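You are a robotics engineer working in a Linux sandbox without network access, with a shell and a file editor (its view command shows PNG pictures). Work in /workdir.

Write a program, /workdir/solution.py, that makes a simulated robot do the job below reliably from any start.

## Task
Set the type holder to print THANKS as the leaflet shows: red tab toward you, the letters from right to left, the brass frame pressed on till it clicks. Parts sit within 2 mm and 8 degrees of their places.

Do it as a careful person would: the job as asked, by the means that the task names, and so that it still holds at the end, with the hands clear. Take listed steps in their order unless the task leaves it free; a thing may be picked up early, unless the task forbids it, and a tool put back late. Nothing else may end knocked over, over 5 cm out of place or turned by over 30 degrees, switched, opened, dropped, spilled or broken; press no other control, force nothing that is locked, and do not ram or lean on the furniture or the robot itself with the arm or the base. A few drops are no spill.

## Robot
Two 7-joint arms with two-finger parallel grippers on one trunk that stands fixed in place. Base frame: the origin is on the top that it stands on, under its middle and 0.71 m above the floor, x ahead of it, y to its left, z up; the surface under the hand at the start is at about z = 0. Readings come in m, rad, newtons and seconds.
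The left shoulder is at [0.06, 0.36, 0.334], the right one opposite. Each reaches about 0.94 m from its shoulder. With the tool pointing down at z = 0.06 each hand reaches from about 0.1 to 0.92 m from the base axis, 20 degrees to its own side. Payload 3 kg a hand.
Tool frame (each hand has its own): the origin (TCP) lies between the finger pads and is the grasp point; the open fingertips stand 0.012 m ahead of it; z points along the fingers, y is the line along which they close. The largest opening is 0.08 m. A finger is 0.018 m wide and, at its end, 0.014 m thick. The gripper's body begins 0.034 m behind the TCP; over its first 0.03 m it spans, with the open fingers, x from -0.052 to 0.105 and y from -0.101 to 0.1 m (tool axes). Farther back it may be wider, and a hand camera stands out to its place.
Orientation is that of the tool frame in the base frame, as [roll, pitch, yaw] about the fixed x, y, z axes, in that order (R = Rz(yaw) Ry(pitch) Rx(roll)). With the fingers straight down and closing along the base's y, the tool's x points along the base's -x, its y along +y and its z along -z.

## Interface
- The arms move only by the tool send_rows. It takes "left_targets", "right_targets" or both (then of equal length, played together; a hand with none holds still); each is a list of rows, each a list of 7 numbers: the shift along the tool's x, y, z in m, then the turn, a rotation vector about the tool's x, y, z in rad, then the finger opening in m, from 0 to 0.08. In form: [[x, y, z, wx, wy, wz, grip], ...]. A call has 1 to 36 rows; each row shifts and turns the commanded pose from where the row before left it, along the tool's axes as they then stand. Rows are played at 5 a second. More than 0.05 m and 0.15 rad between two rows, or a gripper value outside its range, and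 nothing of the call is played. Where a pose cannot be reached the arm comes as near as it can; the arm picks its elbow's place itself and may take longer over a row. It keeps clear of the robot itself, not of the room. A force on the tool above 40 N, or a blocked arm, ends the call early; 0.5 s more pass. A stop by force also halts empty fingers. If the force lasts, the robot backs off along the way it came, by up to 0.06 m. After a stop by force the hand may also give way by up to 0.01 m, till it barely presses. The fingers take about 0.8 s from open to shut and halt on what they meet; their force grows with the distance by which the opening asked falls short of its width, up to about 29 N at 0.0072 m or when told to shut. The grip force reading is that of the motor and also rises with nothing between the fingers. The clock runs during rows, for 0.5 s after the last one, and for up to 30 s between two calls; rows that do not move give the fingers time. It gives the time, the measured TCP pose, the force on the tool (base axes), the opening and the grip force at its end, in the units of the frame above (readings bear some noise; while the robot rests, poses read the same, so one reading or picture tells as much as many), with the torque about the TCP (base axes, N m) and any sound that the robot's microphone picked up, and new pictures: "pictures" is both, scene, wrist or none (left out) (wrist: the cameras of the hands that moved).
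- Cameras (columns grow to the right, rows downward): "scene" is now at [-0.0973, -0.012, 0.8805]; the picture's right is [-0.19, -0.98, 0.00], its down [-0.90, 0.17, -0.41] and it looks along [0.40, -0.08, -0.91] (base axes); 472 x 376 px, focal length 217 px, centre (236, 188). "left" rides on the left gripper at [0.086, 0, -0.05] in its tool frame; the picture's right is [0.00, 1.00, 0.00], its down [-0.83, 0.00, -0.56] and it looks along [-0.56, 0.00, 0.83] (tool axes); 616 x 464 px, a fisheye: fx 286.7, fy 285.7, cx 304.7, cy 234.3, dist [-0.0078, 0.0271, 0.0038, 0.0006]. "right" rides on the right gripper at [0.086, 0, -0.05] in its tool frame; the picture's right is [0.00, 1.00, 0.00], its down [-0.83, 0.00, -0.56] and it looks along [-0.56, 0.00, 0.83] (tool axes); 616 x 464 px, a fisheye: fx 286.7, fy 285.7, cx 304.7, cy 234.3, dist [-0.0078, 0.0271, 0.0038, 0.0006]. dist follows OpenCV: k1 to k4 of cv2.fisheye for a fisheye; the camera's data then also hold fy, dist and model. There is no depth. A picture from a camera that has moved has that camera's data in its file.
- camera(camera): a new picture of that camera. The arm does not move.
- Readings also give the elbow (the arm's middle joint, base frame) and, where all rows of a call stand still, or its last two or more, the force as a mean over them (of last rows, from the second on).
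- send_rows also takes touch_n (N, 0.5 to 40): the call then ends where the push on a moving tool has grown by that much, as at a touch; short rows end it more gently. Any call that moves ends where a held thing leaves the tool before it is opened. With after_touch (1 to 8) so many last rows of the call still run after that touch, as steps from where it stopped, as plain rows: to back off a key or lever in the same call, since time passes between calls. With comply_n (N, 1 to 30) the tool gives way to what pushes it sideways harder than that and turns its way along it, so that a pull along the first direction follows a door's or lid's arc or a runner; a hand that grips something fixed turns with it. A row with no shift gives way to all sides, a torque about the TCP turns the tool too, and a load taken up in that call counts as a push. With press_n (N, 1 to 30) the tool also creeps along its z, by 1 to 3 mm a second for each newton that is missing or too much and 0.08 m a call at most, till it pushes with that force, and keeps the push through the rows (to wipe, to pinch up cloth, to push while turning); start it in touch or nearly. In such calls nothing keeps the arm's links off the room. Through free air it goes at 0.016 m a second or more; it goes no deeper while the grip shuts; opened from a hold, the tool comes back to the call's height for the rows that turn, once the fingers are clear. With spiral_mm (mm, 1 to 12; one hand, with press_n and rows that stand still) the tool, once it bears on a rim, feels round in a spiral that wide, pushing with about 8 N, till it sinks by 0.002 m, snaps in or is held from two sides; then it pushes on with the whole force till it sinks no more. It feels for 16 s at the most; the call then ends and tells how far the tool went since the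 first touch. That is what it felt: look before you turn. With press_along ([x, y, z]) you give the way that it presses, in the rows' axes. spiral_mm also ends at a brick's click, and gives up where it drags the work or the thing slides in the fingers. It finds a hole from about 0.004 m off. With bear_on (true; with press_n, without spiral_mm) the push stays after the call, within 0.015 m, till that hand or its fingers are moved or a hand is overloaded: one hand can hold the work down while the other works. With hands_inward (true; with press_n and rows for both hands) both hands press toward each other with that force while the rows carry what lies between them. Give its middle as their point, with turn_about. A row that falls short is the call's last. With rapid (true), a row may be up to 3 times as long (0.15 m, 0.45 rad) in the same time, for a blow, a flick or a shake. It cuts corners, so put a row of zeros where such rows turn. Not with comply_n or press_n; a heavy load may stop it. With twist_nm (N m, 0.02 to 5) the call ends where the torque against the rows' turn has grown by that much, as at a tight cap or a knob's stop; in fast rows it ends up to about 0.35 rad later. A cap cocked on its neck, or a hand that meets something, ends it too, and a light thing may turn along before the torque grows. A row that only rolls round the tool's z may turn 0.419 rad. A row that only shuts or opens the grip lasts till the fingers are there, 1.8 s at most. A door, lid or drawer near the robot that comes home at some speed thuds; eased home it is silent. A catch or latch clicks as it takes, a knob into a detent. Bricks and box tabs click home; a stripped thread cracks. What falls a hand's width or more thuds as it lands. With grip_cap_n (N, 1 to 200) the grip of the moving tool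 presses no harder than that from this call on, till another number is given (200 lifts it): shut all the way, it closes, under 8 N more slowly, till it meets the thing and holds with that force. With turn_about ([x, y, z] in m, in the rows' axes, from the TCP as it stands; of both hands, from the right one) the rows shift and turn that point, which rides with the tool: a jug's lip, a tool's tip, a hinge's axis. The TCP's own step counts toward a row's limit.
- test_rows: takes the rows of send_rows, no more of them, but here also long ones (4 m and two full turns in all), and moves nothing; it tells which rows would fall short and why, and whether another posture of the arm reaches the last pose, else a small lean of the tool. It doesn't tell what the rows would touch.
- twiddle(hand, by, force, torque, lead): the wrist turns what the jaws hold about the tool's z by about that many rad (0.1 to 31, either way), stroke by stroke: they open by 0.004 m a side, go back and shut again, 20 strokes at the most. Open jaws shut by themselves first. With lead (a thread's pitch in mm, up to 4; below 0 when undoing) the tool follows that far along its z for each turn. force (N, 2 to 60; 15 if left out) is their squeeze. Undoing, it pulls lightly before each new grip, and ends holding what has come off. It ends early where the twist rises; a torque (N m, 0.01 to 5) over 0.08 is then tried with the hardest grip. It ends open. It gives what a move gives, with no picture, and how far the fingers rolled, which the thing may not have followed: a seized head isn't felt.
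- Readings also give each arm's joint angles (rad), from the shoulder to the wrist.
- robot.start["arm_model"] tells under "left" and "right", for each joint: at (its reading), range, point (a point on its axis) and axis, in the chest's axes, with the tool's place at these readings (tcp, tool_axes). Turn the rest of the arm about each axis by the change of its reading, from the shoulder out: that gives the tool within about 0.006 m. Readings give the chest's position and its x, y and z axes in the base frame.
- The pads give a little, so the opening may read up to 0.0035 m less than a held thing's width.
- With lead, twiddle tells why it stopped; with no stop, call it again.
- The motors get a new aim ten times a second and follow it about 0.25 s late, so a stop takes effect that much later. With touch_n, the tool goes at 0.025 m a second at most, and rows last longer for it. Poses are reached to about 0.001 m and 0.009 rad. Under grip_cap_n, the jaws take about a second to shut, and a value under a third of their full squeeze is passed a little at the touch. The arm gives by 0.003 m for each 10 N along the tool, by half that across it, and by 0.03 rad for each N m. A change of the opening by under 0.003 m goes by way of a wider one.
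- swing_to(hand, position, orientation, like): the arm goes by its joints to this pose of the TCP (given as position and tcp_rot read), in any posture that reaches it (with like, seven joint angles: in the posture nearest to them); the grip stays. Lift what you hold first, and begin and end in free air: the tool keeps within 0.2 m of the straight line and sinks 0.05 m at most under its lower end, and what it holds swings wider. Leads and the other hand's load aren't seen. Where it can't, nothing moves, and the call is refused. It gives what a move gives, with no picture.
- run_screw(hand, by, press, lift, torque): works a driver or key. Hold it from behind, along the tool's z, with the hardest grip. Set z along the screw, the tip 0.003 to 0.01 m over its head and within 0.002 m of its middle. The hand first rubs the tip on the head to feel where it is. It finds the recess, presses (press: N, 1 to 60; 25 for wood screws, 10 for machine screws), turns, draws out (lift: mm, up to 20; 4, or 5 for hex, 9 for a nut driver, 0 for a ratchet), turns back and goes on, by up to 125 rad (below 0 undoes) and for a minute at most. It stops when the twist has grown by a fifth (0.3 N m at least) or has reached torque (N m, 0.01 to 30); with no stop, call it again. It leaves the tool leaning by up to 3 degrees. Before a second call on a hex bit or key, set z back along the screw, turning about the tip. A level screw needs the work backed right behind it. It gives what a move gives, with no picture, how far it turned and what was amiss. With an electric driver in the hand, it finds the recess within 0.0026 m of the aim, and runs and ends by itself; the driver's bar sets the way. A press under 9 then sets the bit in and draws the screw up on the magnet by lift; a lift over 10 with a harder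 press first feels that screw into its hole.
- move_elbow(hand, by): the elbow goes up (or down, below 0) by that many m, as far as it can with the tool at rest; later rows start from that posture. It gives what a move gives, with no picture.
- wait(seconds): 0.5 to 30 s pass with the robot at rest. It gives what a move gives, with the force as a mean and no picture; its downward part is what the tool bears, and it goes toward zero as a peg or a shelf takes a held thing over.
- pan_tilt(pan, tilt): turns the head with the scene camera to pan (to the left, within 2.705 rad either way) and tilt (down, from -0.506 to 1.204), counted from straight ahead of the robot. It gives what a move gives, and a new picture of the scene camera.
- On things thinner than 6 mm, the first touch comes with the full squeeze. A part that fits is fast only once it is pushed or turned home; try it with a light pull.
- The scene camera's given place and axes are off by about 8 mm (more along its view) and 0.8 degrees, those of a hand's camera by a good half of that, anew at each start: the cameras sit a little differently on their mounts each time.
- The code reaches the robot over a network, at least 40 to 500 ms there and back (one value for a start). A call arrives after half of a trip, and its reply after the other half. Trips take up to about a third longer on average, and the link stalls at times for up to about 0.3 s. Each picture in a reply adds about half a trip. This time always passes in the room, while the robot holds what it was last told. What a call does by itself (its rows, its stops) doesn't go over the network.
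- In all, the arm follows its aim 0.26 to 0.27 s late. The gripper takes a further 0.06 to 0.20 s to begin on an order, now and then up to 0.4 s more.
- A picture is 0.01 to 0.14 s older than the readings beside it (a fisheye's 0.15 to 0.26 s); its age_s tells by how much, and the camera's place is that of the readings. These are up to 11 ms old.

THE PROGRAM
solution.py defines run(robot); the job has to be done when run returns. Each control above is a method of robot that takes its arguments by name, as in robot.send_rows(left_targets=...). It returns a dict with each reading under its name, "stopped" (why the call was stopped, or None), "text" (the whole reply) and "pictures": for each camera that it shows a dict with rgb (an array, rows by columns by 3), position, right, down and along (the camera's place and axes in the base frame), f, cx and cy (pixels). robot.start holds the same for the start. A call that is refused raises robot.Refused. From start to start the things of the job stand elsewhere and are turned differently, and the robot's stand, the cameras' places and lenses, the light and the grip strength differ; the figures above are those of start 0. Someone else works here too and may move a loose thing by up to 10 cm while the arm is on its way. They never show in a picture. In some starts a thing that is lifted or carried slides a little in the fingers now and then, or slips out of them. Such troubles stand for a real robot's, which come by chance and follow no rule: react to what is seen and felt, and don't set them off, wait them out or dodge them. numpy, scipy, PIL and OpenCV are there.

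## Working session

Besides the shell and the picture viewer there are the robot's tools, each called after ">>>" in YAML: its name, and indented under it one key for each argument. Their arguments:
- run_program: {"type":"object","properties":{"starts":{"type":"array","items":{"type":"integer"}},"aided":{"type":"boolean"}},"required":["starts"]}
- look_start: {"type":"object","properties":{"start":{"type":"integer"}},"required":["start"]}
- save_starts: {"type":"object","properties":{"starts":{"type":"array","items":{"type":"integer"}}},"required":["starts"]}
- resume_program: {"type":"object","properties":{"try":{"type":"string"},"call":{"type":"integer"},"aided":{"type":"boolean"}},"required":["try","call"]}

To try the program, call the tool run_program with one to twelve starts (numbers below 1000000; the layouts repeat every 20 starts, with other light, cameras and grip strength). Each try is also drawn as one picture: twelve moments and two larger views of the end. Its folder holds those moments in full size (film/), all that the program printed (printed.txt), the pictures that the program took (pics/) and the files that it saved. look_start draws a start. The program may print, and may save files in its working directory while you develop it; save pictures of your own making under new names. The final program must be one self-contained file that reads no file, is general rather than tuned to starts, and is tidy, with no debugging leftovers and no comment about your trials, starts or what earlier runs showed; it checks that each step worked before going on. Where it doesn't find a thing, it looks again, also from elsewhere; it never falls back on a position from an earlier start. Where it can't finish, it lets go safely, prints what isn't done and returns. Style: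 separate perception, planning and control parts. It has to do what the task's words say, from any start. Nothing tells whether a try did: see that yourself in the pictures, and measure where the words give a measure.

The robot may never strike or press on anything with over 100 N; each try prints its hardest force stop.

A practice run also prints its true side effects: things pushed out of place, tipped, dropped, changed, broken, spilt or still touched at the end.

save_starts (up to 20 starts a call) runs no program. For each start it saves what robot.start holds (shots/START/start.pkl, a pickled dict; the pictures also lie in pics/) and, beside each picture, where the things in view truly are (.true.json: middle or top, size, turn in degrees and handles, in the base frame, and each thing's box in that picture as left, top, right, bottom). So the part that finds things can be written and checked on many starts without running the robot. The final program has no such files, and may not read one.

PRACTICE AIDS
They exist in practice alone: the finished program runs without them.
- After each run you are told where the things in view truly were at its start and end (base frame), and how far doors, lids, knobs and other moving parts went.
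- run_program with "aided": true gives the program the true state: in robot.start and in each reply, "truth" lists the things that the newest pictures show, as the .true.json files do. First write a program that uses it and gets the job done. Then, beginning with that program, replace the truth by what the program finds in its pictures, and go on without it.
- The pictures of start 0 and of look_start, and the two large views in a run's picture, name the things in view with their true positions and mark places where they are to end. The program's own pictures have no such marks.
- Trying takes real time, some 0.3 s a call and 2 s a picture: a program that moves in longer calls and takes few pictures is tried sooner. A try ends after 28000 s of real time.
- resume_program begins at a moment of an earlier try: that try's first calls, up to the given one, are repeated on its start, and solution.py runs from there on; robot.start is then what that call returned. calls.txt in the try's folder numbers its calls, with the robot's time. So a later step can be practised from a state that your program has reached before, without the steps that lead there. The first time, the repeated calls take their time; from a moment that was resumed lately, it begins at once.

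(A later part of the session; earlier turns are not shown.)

>>> run_program:
  starts: [100,101,102,103,104,105,106,107,108,109]

```text
start 100: the program ran to its end; ended at 440 s after 235 calls; force stops 0; side effects: none; picture: runs/044_start100/film.png
truly, at the start (base frame, m): type holder middle [0.23, -0.052, 0.023], turned -86.0 degrees; letter t block middle [0.467, 0.093, 0.014], turned 44.0 degrees; letter h block middle [0.222, -0.178, 0.026], turned -130.0 degrees; letter a block middle [0.457, -0.025, 0.014], turned -88.0 degrees; letter n block middle [0.468, -0.08, 0.014], turned -73.0 degrees; letter k block middle [0.298, 0.109, 0.01], turned 99.0 degrees; letter s block middle [0.46, -0.132, 0.014], turned 100.0 degrees; brass frame middle [0.159, -0.057, 0.02], turned -86.0 degrees; stamp leaflet middle [0.637, 0.089, 0.133], turned -90.0 degrees; wiping cloth middle [0.475, -0.62, 0.001], its own corners [[0.376, -0.512, 0.001], [0.365, -0.705, 0.003], [0.561, -0.719, 0.004], [0.573, -0.525, 0.003]], 100% lying open; frosted glass bowl middle [0.693, -0.37, 0.021], turned -90.0 degrees; phone stand middle [0.402, -0.273, 0.037], turned -114.0 degrees; flask lid middle [0.717, -0.188, 0.147], turned -90.0 degrees; olive gel pen cap middle [0.4, 0.114, 0.004], turned 81.0 degrees; letter l block middle [0.38, -0.072, 0.026], turned -86.0 degrees; letter e block middle [0.313, -0.017, 0.026], turned -86.0 degrees
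truly, at the end (base frame, m): type holder middle [0.231, -0.052, 0.023], turned -86.0 degrees; letter t block middle [0.24, -0.11, 0.036], turned -86.0 degrees; letter h block middle [0.238, -0.087, 0.036], turned -86.0 degrees; letter a block middle [0.237, -0.064, 0.036], turned -86.0 degrees; letter n block middle [0.235, -0.04, 0.036], turned -86.0 degrees; letter k block middle [0.233, -0.016, 0.036], turned -86.0 degrees; letter s block middle [0.232, 0.006, 0.036], turned 94.0 degrees; brass frame middle [0.236, -0.052, 0.03], turned -86.0 degrees; pen holder middle [0.427, 0.526, 0.051], turned -83.0 degrees; wooden pen tray middle [0.235, -0.6, 0.012], turned 0.0 degrees; grey rollerball pen middle [0.284, 0.515, 0.005], turned -92.0 degrees; aqua click pen middle [0.35, 0.456, 0.005], turned -104.0 degrees; wiping cloth middle [0.475, -0.62, 0.001], its own corners [[0.376, -0.512, 0.001], [0.365, -0.705, 0.003], [0.561, -0.719, 0.004], [0.573, -0.525, 0.003]], 100% lying open; thick black marker middle [0.282, 0.453, 0.008], turned -97.0 degrees; black brush pen middle [0.323, 0.434, 0.005], turned -98.0 degrees
truly, parts that move: pen button slides from 0 (shut) to 5 (open) mm: -0 at the start, -0 to -0 on the way, -0 at the end
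Done: the holder is set for THANKS and the frame is on.

start 101: the program ran to its end; ended at 684 s after 349 calls; force stops 0; side effects: none; picture: runs/044_start101/film.png
truly, at the start (base frame, m): type holder middle [0.234, -0.063, 0.023], turned -93.0 degrees; letter t block middle [0.299, 0.109, 0.012], turned -175.0 degrees; letter h block middle [0.457, 0.058, 0.014], turned 175.0 degrees; letter a block middle [0.459, -0.175, 0.014], turned 29.0 degrees; letter n block middle [0.461, 0.097, 0.01], turned 74.0 degrees; letter k block middle [0.186, 0.098, 0.012], turned -160.0 degrees; letter s block middle [0.319, -0.004, 0.026], turned -91.0 degrees; brass frame middle [0.162, -0.06, 0.02], turned -93.0 degrees; stamp leaflet middle [0.618, 0.13, 0.133], turned -97.0 degrees; olive gel pen cap middle [0.397, 0.094, 0.004], turned -99.0 degrees; flask lid middle [0.717, -0.188, 0.147], turned -90.0 degrees; plain twin-tip pen cap middle [0.322, 0.212, 0.004], turned -142.0 degrees; frosted gel pen cap middle [0.319, 0.137, 0.004], turned -101.0 degrees; peach gel pen cap middle [0.307, 0.194, 0.005], turned -170.0 degrees; long black twin marker cap middle [0.312, 0.231, 0.004], turned -90.0 degrees; sketching pencil guard middle [0.323, 0.259, 0.004], turned -90.0 degrees
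truly, at the end (base frame, m): type holder middle [0.234, -0.063, 0.023], turned -93.0 degrees; letter t block middle [0.236, -0.121, 0.036], turned -93.0 degrees; letter h block middle [0.237, -0.098, 0.036], turned -93.0 degrees; letter a block middle [0.238, -0.074, 0.036], turned -93.0 degrees; letter n block middle [0.239, -0.051, 0.036], turned 87.0 degrees; letter k block middle [0.241, -0.027, 0.036], turned -93.0 degrees; letter s block middle [0.242, -0.005, 0.036], turned -93.0 degrees; brass frame middle [0.239, -0.063, 0.03], turned -93.0 degrees; pen holder middle [0.427, 0.526, 0.051], turned -83.0 degrees; wooden pen tray middle [0.235, -0.6, 0.012], turned 0.0 degrees; wiping cloth middle [0.475, -0.62, 0.001], its own corners [[0.376, -0.512, 0.001], [0.365, -0.705, 0.003], [0.561, -0.719, 0.004], [0.573, -0.525, 0.003]], 100% lying open; thick black marker middle [0.282, 0.453, 0.008], turned -97.0 degrees; black brush pen middle [0.323, 0.434, 0.005], turned -98.0 degrees
truly, parts that move: pen button slides from 0 (shut) to 5 (open) mm: -0 at the start, -0 to -0 on the way, -0 at the end
Done: the holder is set for THANKS and the frame is on.

start 102: the program ran to its end; ended at 663 s after 339 calls; force stops 0; side effects: none; picture: runs/044_start102/film.png
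truly, at the start (base frame, m): type holder middle [0.245, 0.06, 0.023], turned -90.0 degrees; letter t block middle [0.457, -0.094, 0.014], turned 59.0 degrees; letter h block middle [0.474, 0.045, 0.014], turned 102.0 degrees; letter a block middle [0.469, 0.182, 0.014], turned 51.0 degrees; letter n block middle [0.311, -0.1, 0.012], turned -161.0 degrees; letter k block middle [0.216, -0.053, 0.026], turned 97.0 degrees; letter s block middle [0.325, 0.021, 0.026], turned 133.0 degrees; brass frame middle [0.173, 0.06, 0.02], turned -90.0 degrees; flask lid middle [0.717, -0.088, 0.147], turned -90.0 degrees; vacuum flask middle [0.717, -0.088, 0.073], turned -90.0 degrees; stamp leaflet middle [0.624, 0.191, 0.133], turned -94.0 degrees; remote control middle [0.679, -0.142, 0.007], turned -99.0 degrees; frosted glass bowl middle [0.693, -0.27, 0.021], turned -90.0 degrees; olive gel pen cap middle [0.4, 0.214, 0.004], turned 81.0 degrees; letter e block middle [0.33, 0.09, 0.026], turned -90.0 degrees; letter l block middle [0.393, 0.03, 0.026], turned -90.0 degrees
truly, at the end (base frame, m): type holder middle [0.245, 0.061, 0.023], turned -90.0 degrees; letter t block middle [0.25, 0.002, 0.036], turned -90.0 degrees; letter h block middle [0.25, 0.026, 0.036], turned 90.0 degrees; letter a block middle [0.25, 0.049, 0.036], turned -90.0 degrees; letter n block middle [0.25, 0.072, 0.036], turned 90.0 degrees; letter k block middle [0.25, 0.096, 0.036], turned -90.0 degrees; letter s block middle [0.251, 0.119, 0.036], turned 90.0 degrees; brass frame middle [0.25, 0.061, 0.03], turned -90.0 degrees; pen holder middle [0.427, 0.625, 0.051], turned -84.0 degrees; aqua click pen middle [0.35, 0.556, 0.005], turned -104.0 degrees; thick black marker middle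 [0.282, 0.553, 0.008], turned -97.0 degrees; grey rollerball pen middle [0.284, 0.615, 0.005], turned -92.0 degrees; black brush pen middle [0.323, 0.534, 0.005], turned -98.0 degrees; black double marker middle [0.317, 0.522, 0.005], turned -99.0 degrees; peach gel pen middle [0.296, 0.515, 0.005], turned -99.0 degrees; grey twin-tip pen middle [0.287, 0.506, 0.004], turned -100.0 degrees
truly, parts that move: pen button slides from 0 (shut) to 5 (open) mm: -0 at the start, -0 to -0 on the way, -0 at the end
Done: the holder is set for THANKS and the frame is on.

start 103: the program ran to its end; ended at 586 s after 322 calls; force stops 0; side effects: none; picture: runs/044_start103/film.png
truly, at the start (base frame, m): type holder middle [0.254, -0.125, 0.023], turned -94.0 degrees; letter t block middle [0.354, -0.192, 0.014], turned -112.0 degrees; letter h block middle [0.405, -0.197, 0.01], turned 65.0 degrees; letter a block middle [0.155, -0.09, 0.026], turned 24.0 degrees; letter n block middle [0.375, 0.131, 0.014], turned -64.0 degrees; letter k block middle [0.378, -0.145, 0.026], turned 177.0 degrees; letter s block middle [0.363, 0.086, 0.026], turned 90.0 degrees; brass frame middle [0.183, 0.026, 0.02], turned 1.0 degrees; flask lid middle [0.717, -0.188, 0.147], turned -90.0 degrees; stamp leaflet middle [0.571, 0.069, 0.133], turned -89.0 degrees; vacuum flask middle [0.717, -0.188, 0.073], turned -90.0 degrees; frosted glass bowl middle [0.693, -0.37, 0.021], turned -90.0 degrees; remote control middle [0.679, -0.242, 0.007], turned -99.0 degrees; phone stand middle [0.402, -0.273, 0.037], turned -114.0 degrees; olive gel pen cap middle [0.401, 0.112, 0.004], turned 87.0 degrees; letter l block middle [0.393, -0.07, 0.026], turned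 -90.0 degrees
truly, at the end (base frame, m): type holder middle [0.256, -0.093, 0.023], turned -90.0 degrees; letter t block middle [0.26, -0.152, 0.036], turned -90.0 degrees; letter h block middle [0.261, -0.129, 0.036], turned 90.0 degrees; letter a block middle [0.26, -0.105, 0.036], turned -91.0 degrees; letter n block middle [0.261, -0.082, 0.036], turned -90.0 degrees; letter k block middle [0.261, -0.058, 0.036], turned -91.0 degrees; letter s block middle [0.261, -0.035, 0.036], turned 90.0 degrees; brass frame middle [0.261, -0.093, 0.03], turned 89.0 degrees; pen holder middle [0.427, 0.526, 0.051], turned -83.0 degrees; wooden pen tray middle [0.235, -0.6, 0.012], turned 0.0 degrees; grey rollerball pen middle [0.284, 0.515, 0.005], turned -92.0 degrees; olive gel pen middle [0.283, 0.479, 0.004], turned -94.0 degrees; aqua click pen middle [0.35, 0.456, 0.005], turned -104.0 degrees; wiping cloth middle [0.475, -0.62, 0.001], its own corners [[0.376, -0.512, 0.001], [0.365, -0.705, 0.003], [0.561, -0.719, 0.004], [0.573, -0.525, 0.003]], 100% lying open; thick black marker middle [0.282, 0.453, 0.008], turned -97.0 degrees; black brush pen middle [0.323, 0.434, 0.005], turned -98.0 degrees
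Looking again: the left hand did not get there (stopped in row 18 (left hand): the held thing left the tool)
Done: the holder is set for THANKS and the frame is on.

start 104: the program ran to its end; ended at 689 s after 297 calls; force stops 0; side effects: none; picture: runs/044_start104/film.png
truly, at the start (base frame, m): type holder middle [0.248, -0.045, 0.023], turned -91.0 degrees; letter t block middle [0.471, -0.096, 0.014], turned 110.0 degrees; letter h block middle [0.476, 0.039, 0.014], turned -168.0 degrees; letter a block middle [0.459, 0.002, 0.01], turned -87.0 degrees; letter n block middle [0.356, -0.156, 0.026], turned -41.0 degrees; letter k block middle [0.231, 0.084, 0.026], turned -11.0 degrees; letter s block middle [0.347, 0.145, 0.018], turned 128.0 degrees; brass frame middle [0.158, -0.042, 0.02], turned -105.0 degrees; flask lid middle [0.717, -0.188, 0.147], turned -90.0 degrees; stamp leaflet middle [0.617, 0.126, 0.133], turned -95.0 degrees; vacuum flask middle [0.717, -0.188, 0.073], turned -90.0 degrees; remote control middle [0.679, -0.242, 0.007], turned -99.0 degrees; olive gel pen cap middle [0.4, 0.114, 0.004], turned 81.0 degrees; frosted glass bowl middle [0.693, -0.37, 0.021], turned -90.0 degrees; frosted gel pen cap middle [0.319, 0.137, 0.004], turned -102.0 degrees; plain twin-tip pen cap middle [0.322, 0.212, 0.004], turned -142.0 degrees
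truly, at the end (base frame, m): type holder middle [0.248, -0.045, 0.023], turned -91.0 degrees; letter t block middle [0.253, -0.104, 0.036], turned -90.0 degrees; letter h block middle [0.253, -0.08, 0.036], turned -91.0 degrees; letter a block middle [0.254, -0.058, 0.036], turned -91.0 degrees; letter n block middle [0.254, -0.034, 0.036], turned -90.0 degrees; letter k block middle [0.254, -0.011, 0.036], turned -91.0 degrees; letter s block middle [0.254, 0.013, 0.036], turned 89.0 degrees; brass frame middle [0.253, -0.046, 0.03], turned -91.0 degrees; pen holder middle [0.427, 0.526, 0.051], turned -83.0 degrees; wooden pen tray middle [0.235, -0.6, 0.012], turned 0.0 degrees; grey rollerball pen middle [0.284, 0.515, 0.005], turned -92.0 degrees; aqua click pen middle [0.35, 0.456, 0.005], turned -104.0 degrees; wiping cloth middle [0.475, -0.62, 0.001], its own corners [[0.376, -0.512, 0.001], [0.365, -0.705, 0.003], [0.561, -0.719, 0.004], [0.573, -0.525, 0.003]], 100% lying open; thick black marker middle [0.282, 0.453, 0.008], turned -97.0 degrees; black brush pen middle [0.323, 0.434, 0.005], turned -98.0 degrees
truly, parts that move: pen button slides from 0 (shut) to 5 (open) mm: -0 at the start, -0 to -0 on the way, -0 at the end
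Looking again: the block is not where it was
Done: the holder is set for THANKS and the frame is on.

start 105: the program ran to its end; ended at 603 s after 335 calls; force stops 0; side effects: none; picture: runs/044_start105/film.png
truly, at the start (base frame, m): type holder middle [0.306, 0.18, 0.023], turned -97.0 degrees; letter t block middle [0.287, 0.048, 0.026], turned -34.0 degrees; letter h block middle [0.426, -0.014, 0.026], turned -61.0 degrees; letter a block middle [0.505, 0.019, 0.01], turned 89.0 degrees; letter n block middle [0.501, 0.145, 0.014], turned 64.0 degrees; letter k block middle [0.515, -0.028, 0.012], turned -106.0 degrees; letter s block middle [0.398, 0.264, 0.014], turned 14.0 degrees; brass frame middle [0.223, 0.11, 0.02], turned -90.0 degrees; flask lid middle [0.767, -0.038, 0.147], turned -90.0 degrees; vacuum flask middle [0.767, -0.038, 0.073], turned -90.0 degrees; remote control middle [0.729, -0.092, 0.007], turned -99.0 degrees; frosted glass bowl middle [0.743, -0.22, 0.021], turned -90.0 degrees; phone stand middle [0.452, -0.123, 0.037], turned -114.0 degrees; long grey twin marker cap middle [0.363, 0.427, 0.012], turned -88.0 degrees; long red twin marker cap middle [0.362, 0.434, 0.005], turned -88.0 degrees; blue gel pen cap middle [0.35, 0.416, 0.009], turned -89.0 degrees
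truly, at the end (base frame, m): type holder middle [0.304, 0.16, 0.023], turned -90.0 degrees; letter t block middle [0.309, 0.102, 0.036], turned -90.0 degrees; letter h block middle [0.309, 0.125, 0.036], turned -89.0 degrees; letter a block middle [0.309, 0.149, 0.036], turned -90.0 degrees; letter n block middle [0.309, 0.172, 0.036], turned -90.0 degrees; letter k block middle [0.309, 0.195, 0.036], turned -89.0 degrees; letter s block middle [0.309, 0.219, 0.036], turned 90.0 degrees; brass frame middle [0.309, 0.161, 0.03], turned -90.0 degrees; pen holder middle [0.477, 0.676, 0.051], turned -83.0 degrees; thick black marker middle [0.332, 0.603, 0.008], turned -97.0 degrees; black double marker middle [0.367, 0.572, 0.005], turned -99.0 degrees; black brush pen middle [0.373, 0.584, 0.005], turned -98.0 degrees; long double marker cap middle [0.302, 0.583, 0.006], turned 81.0 degrees; peach gel pen middle [0.346, 0.565, 0.005], turned -99.0 degrees; olive gel pen middle [0.333, 0.629, 0.004], turned -94.0 degrees; grey twin-tip pen middle [0.337, 0.556, 0.004], turned -100.0 degrees
truly, parts that move: right table drawer slides from 0 (shut) to 280 (open) mm: 0 at the start, 0 to 0 on the way, 0 at the end
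Done: the holder is set for THANKS and the frame is on.

start 106: the program ran to its end; ended at 539 s after 278 calls; force stops 0; side effects: none; picture: runs/044_start106/film.png
truly, at the start (base frame, m): type holder middle [0.245, 0.01, 0.023], turned -90.0 degrees; letter t block middle [0.472, 0.069, 0.014], turned 112.0 degrees; letter h block middle [0.184, -0.109, 0.026], turned -68.0 degrees; letter a block middle [0.325, 0.154, 0.014], turned -98.0 degrees; letter n block middle [0.357, 0.079, 0.026], turned -179.0 degrees; letter s block middle [0.324, -0.149, 0.012], turned 165.0 degrees; brass frame middle [0.173, 0.01, 0.02], turned -90.0 degrees; flask lid middle [0.717, -0.138, 0.147], turned -90.0 degrees; stamp leaflet middle [0.609, 0.136, 0.133], turned -88.0 degrees; vacuum flask middle [0.717, -0.138, 0.073], turned -90.0 degrees; frosted glass bowl middle [0.693, -0.32, 0.021], turned -90.0 degrees; remote control middle [0.679, -0.192, 0.007], turned -99.0 degrees; phone stand middle [0.402, -0.223, 0.037], turned -114.0 degrees; olive gel pen cap middle [0.4, 0.164, 0.004], turned 81.0 degrees
truly, at the end (base frame, m): type holder middle [0.245, 0.01, 0.023], turned -90.0 degrees; letter t block middle [0.25, -0.048, 0.036], turned -90.0 degrees; letter h block middle [0.25, -0.025, 0.036], turned -90.0 degrees; letter a block middle [0.25, -0.002, 0.036], turned -90.0 degrees; letter n block middle [0.25, 0.022, 0.036], turned 90.0 degrees; letter k block middle [0.25, 0.045, 0.036], turned -90.0 degrees; letter s block middle [0.25, 0.069, 0.036], turned 90.0 degrees; brass frame middle [0.25, 0.01, 0.03], turned -90.0 degrees; pen holder middle [0.427, 0.575, 0.051], turned -84.0 degrees; grey rollerball pen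 middle [0.284, 0.565, 0.005], turned -92.0 degrees; aqua click pen middle [0.35, 0.506, 0.005], turned -104.0 degrees; thick black marker middle [0.282, 0.503, 0.008], turned -97.0 degrees; wooden pen tray middle [0.235, -0.55, 0.012], turned 0.0 degrees; black brush pen middle [0.323, 0.484, 0.005], turned -98.0 degrees; black double marker middle [0.317, 0.472, 0.005], turned -99.0 degrees; peach gel pen middle [0.296, 0.465, 0.005], turned -99.0 degrees
Looking again: the block is not where it was
Done: the holder is set for THANKS and the frame is on.

start 107: the program ran to its end; ended at 710 s after 354 calls; force stops 0; side effects: none; picture: runs/044_start107/film.png
truly, at the start (base frame, m): type holder middle [0.245, 0.06, 0.023], turned -90.0 degrees; letter t block middle [0.294, 0.186, 0.026], turned 71.0 degrees; letter h block middle [0.444, -0.088, 0.014], turned 158.0 degrees; letter a block middle [0.222, -0.1, 0.012], turned 163.0 degrees; letter n block middle [0.407, 0.09, 0.026], turned 21.0 degrees; letter k block middle [0.455, 0.047, 0.01], turned -86.0 degrees; letter s block middle [0.472, -0.013, 0.014], turned -9.0 degrees; brass frame middle [0.173, 0.06, 0.02], turned -90.0 degrees; flask lid middle [0.717, -0.088, 0.147], turned -90.0 degrees; stamp leaflet middle [0.637, 0.229, 0.133], turned -88.0 degrees; vacuum flask middle [0.717, -0.088, 0.073], turned -90.0 degrees; olive gel pen cap middle [0.4, 0.214, 0.004], turned 81.0 degrees; remote control middle [0.679, -0.142, 0.007], turned -99.0 degrees; frosted gel pen cap middle [0.319, 0.237, 0.004], turned -102.0 degrees; frosted glass bowl middle [0.693, -0.27, 0.021], turned -90.0 degrees; plain twin-tip pen cap middle [0.322, 0.312, 0.004], turned -142.0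 degrees
truly, at the end (base frame, m): type holder middle [0.246, 0.06, 0.023], turned -90.0 degrees; letter t block middle [0.251, 0.002, 0.036], turned -90.0 degrees; letter h block middle [0.251, 0.025, 0.036], turned 90.0 degrees; letter a block middle [0.251, 0.049, 0.036], turned -90.0 degrees; letter n block middle [0.251, 0.072, 0.036], turned -90.0 degrees; letter k block middle [0.251, 0.095, 0.036], turned -90.0 degrees; letter s block middle [0.251, 0.119, 0.036], turned -90.0 degrees; brass frame middle [0.251, 0.06, 0.03], turned -90.0 degrees; pen holder middle [0.427, 0.625, 0.051], turned -84.0 degrees; aqua click pen middle [0.35, 0.556, 0.005], turned -104.0 degrees; grey rollerball pen middle [0.284, 0.615, 0.005], turned -92.0 degrees; thick black marker middle [0.282, 0.553, 0.008], turned -97.0 degrees; black brush pen middle [0.323, 0.534, 0.005], turned -98.0 degrees; black double marker middle [0.317, 0.522, 0.005], turned -99.0 degrees; peach gel pen middle [0.296, 0.515, 0.005], turned -99.0 degrees; long double marker cap middle [0.252, 0.533, 0.006], turned 81.0 degrees
truly, parts that move: pen button slides from 0 (shut) to 5 (open) mm: -0 at the start, -0 to -0 on the way, -0 at the end
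Looking again: the block is not where it was
Done: the holder is set for THANKS and the frame is on.

start 108: the program ran to its end; ended at 598 s after 312 calls; force stops 0; side effects: none; picture: runs/044_start108/film.png
truly, at the start (base frame, m): type holder middle [0.291, 0.006, 0.023], turned -91.0 degrees; letter t block middle [0.362, 0.155, 0.01], turned -168.0 degrees; letter h block middle [0.522, 0.091, 0.014], turned 96.0 degrees; letter a block middle [0.509, 0.022, 0.014], turned 56.0 degrees; letter n block middle [0.329, -0.112, 0.026], turned 73.0 degrees; letter k block middle [0.516, -0.048, 0.014], turned 129.0 degrees; letter s block middle [0.465, 0.083, 0.026], turned 18.0 degrees; brass frame middle [0.219, 0.007, 0.02], turned -91.0 degrees; flask lid middle [0.767, -0.138, 0.147], turned -90.0 degrees; phone stand middle [0.452, -0.223, 0.037], turned -114.0 degrees; stamp leaflet middle [0.665, 0.181, 0.133], turned -93.0 degrees; vacuum flask middle [0.767, -0.138, 0.073], turned -90.0 degrees; remote control middle [0.729, -0.192, 0.007], turned -99.0 degrees; frosted glass bowl middle [0.743, -0.32, 0.021], turned -90.0 degrees; olive gel pen cap middle [0.45, 0.164, 0.004], turned 81.0 degrees; frosted gel pen cap middle [0.369, 0.187, 0.004], turned -101.0 degrees
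truly, at the end (base frame, m): type holder middle [0.291, 0.005, 0.023], turned -91.0 degrees; letter t block middle [0.294, -0.054, 0.036], turned -91.0 degrees; letter h block middle [0.295, -0.03, 0.036], turned 89.0 degrees; letter a block middle [0.295, -0.007, 0.036], turned -91.0 degrees; letter n block middle [0.296, 0.017, 0.036], turned 89.0 degrees; letter k block middle [0.296, 0.04, 0.036], turned -91.0 degrees; letter s block middle [0.297, 0.063, 0.036], turned -91.0 degrees; brass frame middle [0.296, 0.005, 0.03], turned -91.0 degrees; pen holder middle [0.477, 0.576, 0.051], turned -83.0 degrees; grey rollerball pen middle [0.334, 0.565, 0.005], turned -92.0 degrees; wooden pen tray middle [0.285, -0.55, 0.012], turned 0.0 degrees; thick black marker middle [0.332, 0.503, 0.008], turned -97.0 degrees; black brush pen middle [0.373, 0.484, 0.005], turned -98.0 degrees; peach gel pen middle [0.346, 0.465, 0.005], turned -99.0 degrees; grey twin-tip pen middle [0.337, 0.456, 0.004], turned -100.0 degrees; black sign pen middle [0.357, 0.439, 0.005], turned -99.0 degrees
truly, parts that move: pen button slides from 0 (shut) to 5 (open) mm: -0 at the start, -0 to -0 on the way, -0 at the end; broad pen nib turns from 0 (shut) to 2 (open) degrees: 0 at the start, 0 to 0 on the way, 0 at the end
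Done: the holder is set for THANKS and the frame is on.

start 109: the program ran to its end; ended at 786 s after 361 calls; force stops 0; side effects: none; picture: runs/044_start109/film.png
truly, at the start (base frame, m): type holder middle [0.307, -0.003, 0.023], turned -87.0 degrees; letter t block middle [0.503, 0.035, 0.014], turned -178.0 degrees; letter h block middle [0.325, -0.123, 0.026], turned 146.0 degrees; letter a block middle [0.296, 0.161, 0.012], turned -15.0 degrees; letter n block middle [0.474, 0.109, 0.026], turned -96.0 degrees; letter k block middle [0.395, 0.178, 0.016], turned 126.0 degrees; letter s block middle [0.431, -0.081, 0.026], turned 67.0 degrees; brass frame middle [0.22, 0.092, 0.02], turned 99.0 degrees; stamp leaflet middle [0.653, 0.221, 0.133], turned -96.0 degrees; phone stand middle [0.452, -0.223, 0.037], turned -114.0 degrees; flask lid middle [0.767, -0.138, 0.147], turned -90.0 degrees; scribble pad middle [0.275, -0.285, 0.005], turned -94.0 degrees; letter l block middle [0.456, -0.024, 0.026], turned -87.0 degrees; olive gel pen cap middle [0.45, 0.164, 0.004], turned 81.0 degrees; remote control middle [0.729, -0.192, 0.007], turned -99.0 degrees; frosted glass bowl middle [0.743, -0.32, 0.021], turned -90.0 degrees
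truly, at the end (base frame, m): type holder middle [0.307, -0.003, 0.023], turned -86.0 degrees; letter t block middle [0.315, -0.061, 0.036], turned -86.0 degrees; letter h block middle [0.314, -0.037, 0.036], turned 93.0 degrees; letter a block middle [0.313, -0.014, 0.036], turned -86.0 degrees; letter n block middle [0.311, 0.01, 0.036], turned 93.0 degrees; letter k block middle [0.309, 0.033, 0.036], turned -87.0 degrees; letter s block middle [0.308, 0.056, 0.036], turned 94.0 degrees; brass frame middle [0.312, -0.002, 0.03], turned 94.0 degrees; pen holder middle [0.477, 0.576, 0.051], turned -83.0 degrees; grey rollerball pen middle [0.334, 0.565, 0.005], turned -92.0 degrees; wooden pen tray middle [0.285, -0.55, 0.012], turned 0.0 degrees; thick black marker middle [0.332, 0.503, 0.008], turned -97.0 degrees; aqua click pen middle [0.4, 0.506, 0.005], turned -104.0 degrees; black brush pen middle [0.373, 0.484, 0.005], turned -98.0 degrees; black double marker middle [0.367, 0.472, 0.005], turned -99.0 degrees; peach gel pen middle [0.346, 0.465, 0.005], turned -99.0 degrees
Looking again: the block is not where it was
Looking again: the block is not held as it should be
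Done: the holder is set for THANKS and the frame is on.
```

```bash
cd /workdir; ls runs/044_start100/pics | grep png | tr '\n' ' '; ls v | head -50; python - <<'E'
import cv2,glob,numpy as np
ims=[]
for s in range(100,110):
    fs=sorted(glob.glob(f'runs/044_start{s}/pics/*.png'),key=lambda f:int(f.split('/')[-1].split('_')[0]))
    ims.append(cv2.resize(cv2.imread(fs[-1]),None,fx=.75,fy=.75,interpolation=cv2.INTER_AREA))
ims+= [ims[0]*0]*2
cv2.imwrite('v/a.png',np.vstack([np.hstack(ims[i:i+4]) for i in range(0,12,4)]))
E
```

```text
000_left.png 000_right.png 000_scene.png 004_right.png 009_left.png 012_right.png 017_right.png 020_right.png 022_right.png 025_right.png 027_right.png 031_right.png 035_right.png 038_right.png 046_left.png 048_left.png 051_left.png 053_left.png 056_left.png 059_left.png 063_left.png 066_left.png 077_left.png 087_left.png 097_left.png 102_left.png 112_left.png 119_left.png 124_left.png 131_left.png 139_left.png 147_right.png 155_right.png 164_right.png 168_right.png 177_left.png 189_left.png 196_right.png 204_left.png 210_left.png 220_left.png 228_right.png 235_right.png 244_right.png 252_left.png 261_left.png 271_left.png a.png
b.png
m0.png
m1.png
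m2.png
m3.png
```

View /workdir/v/a.png

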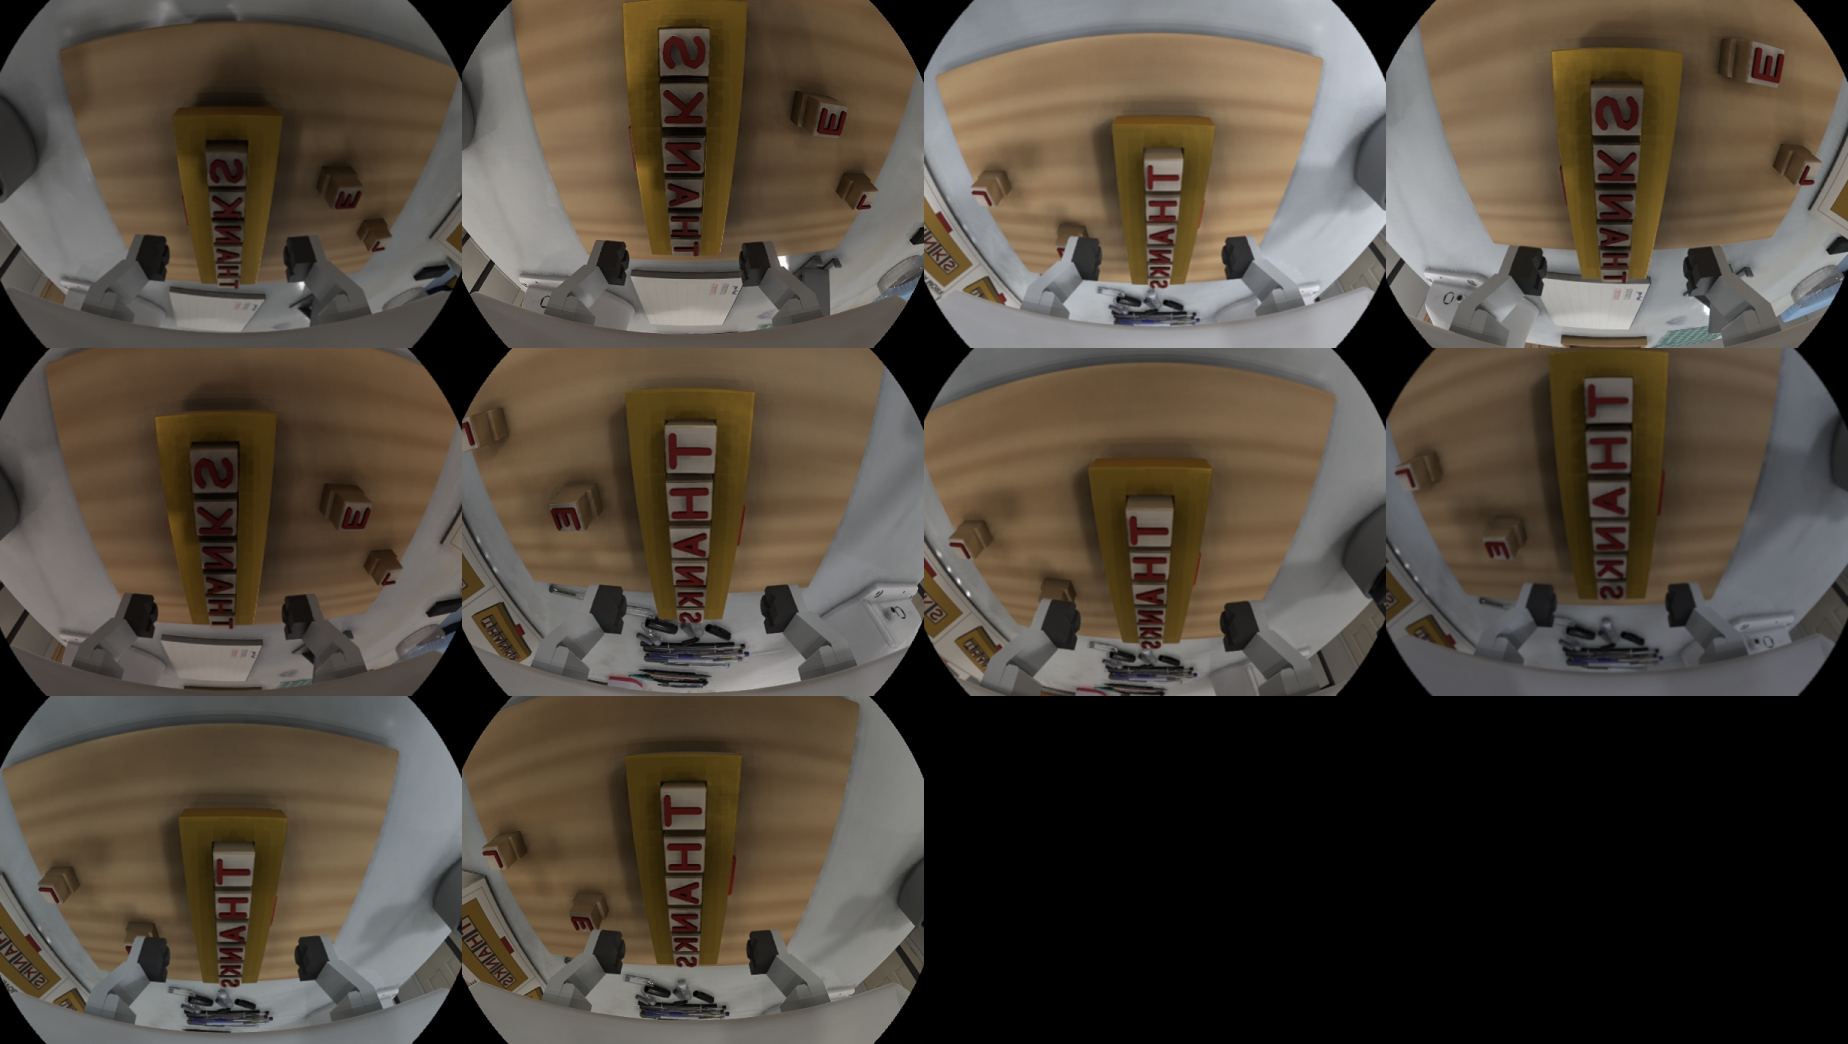

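```bash
cd /workdir; python - <<'E'
import cv2,glob,numpy as np
a=cv2.imread('runs/044_start100/film/'+sorted(__import__('os').listdir('runs/044_start100/film'))[-1]); print(a.shape)
ims=[cv2.imread(f'runs/044_start100/pics/{n}.png') for n in ('000_left','051_left','053_left','056_left')]
cv2.imwrite('v/a.png',cv2.resize(np.vstack([np.hstack(ims[:2]),np.hstack(ims[2:])]),None,fx=1.4,fy=1.4,interpolation=cv2.INTER_CUBIC)[::-1,::-1])
E
```

```text
(400, 640, 3)
```

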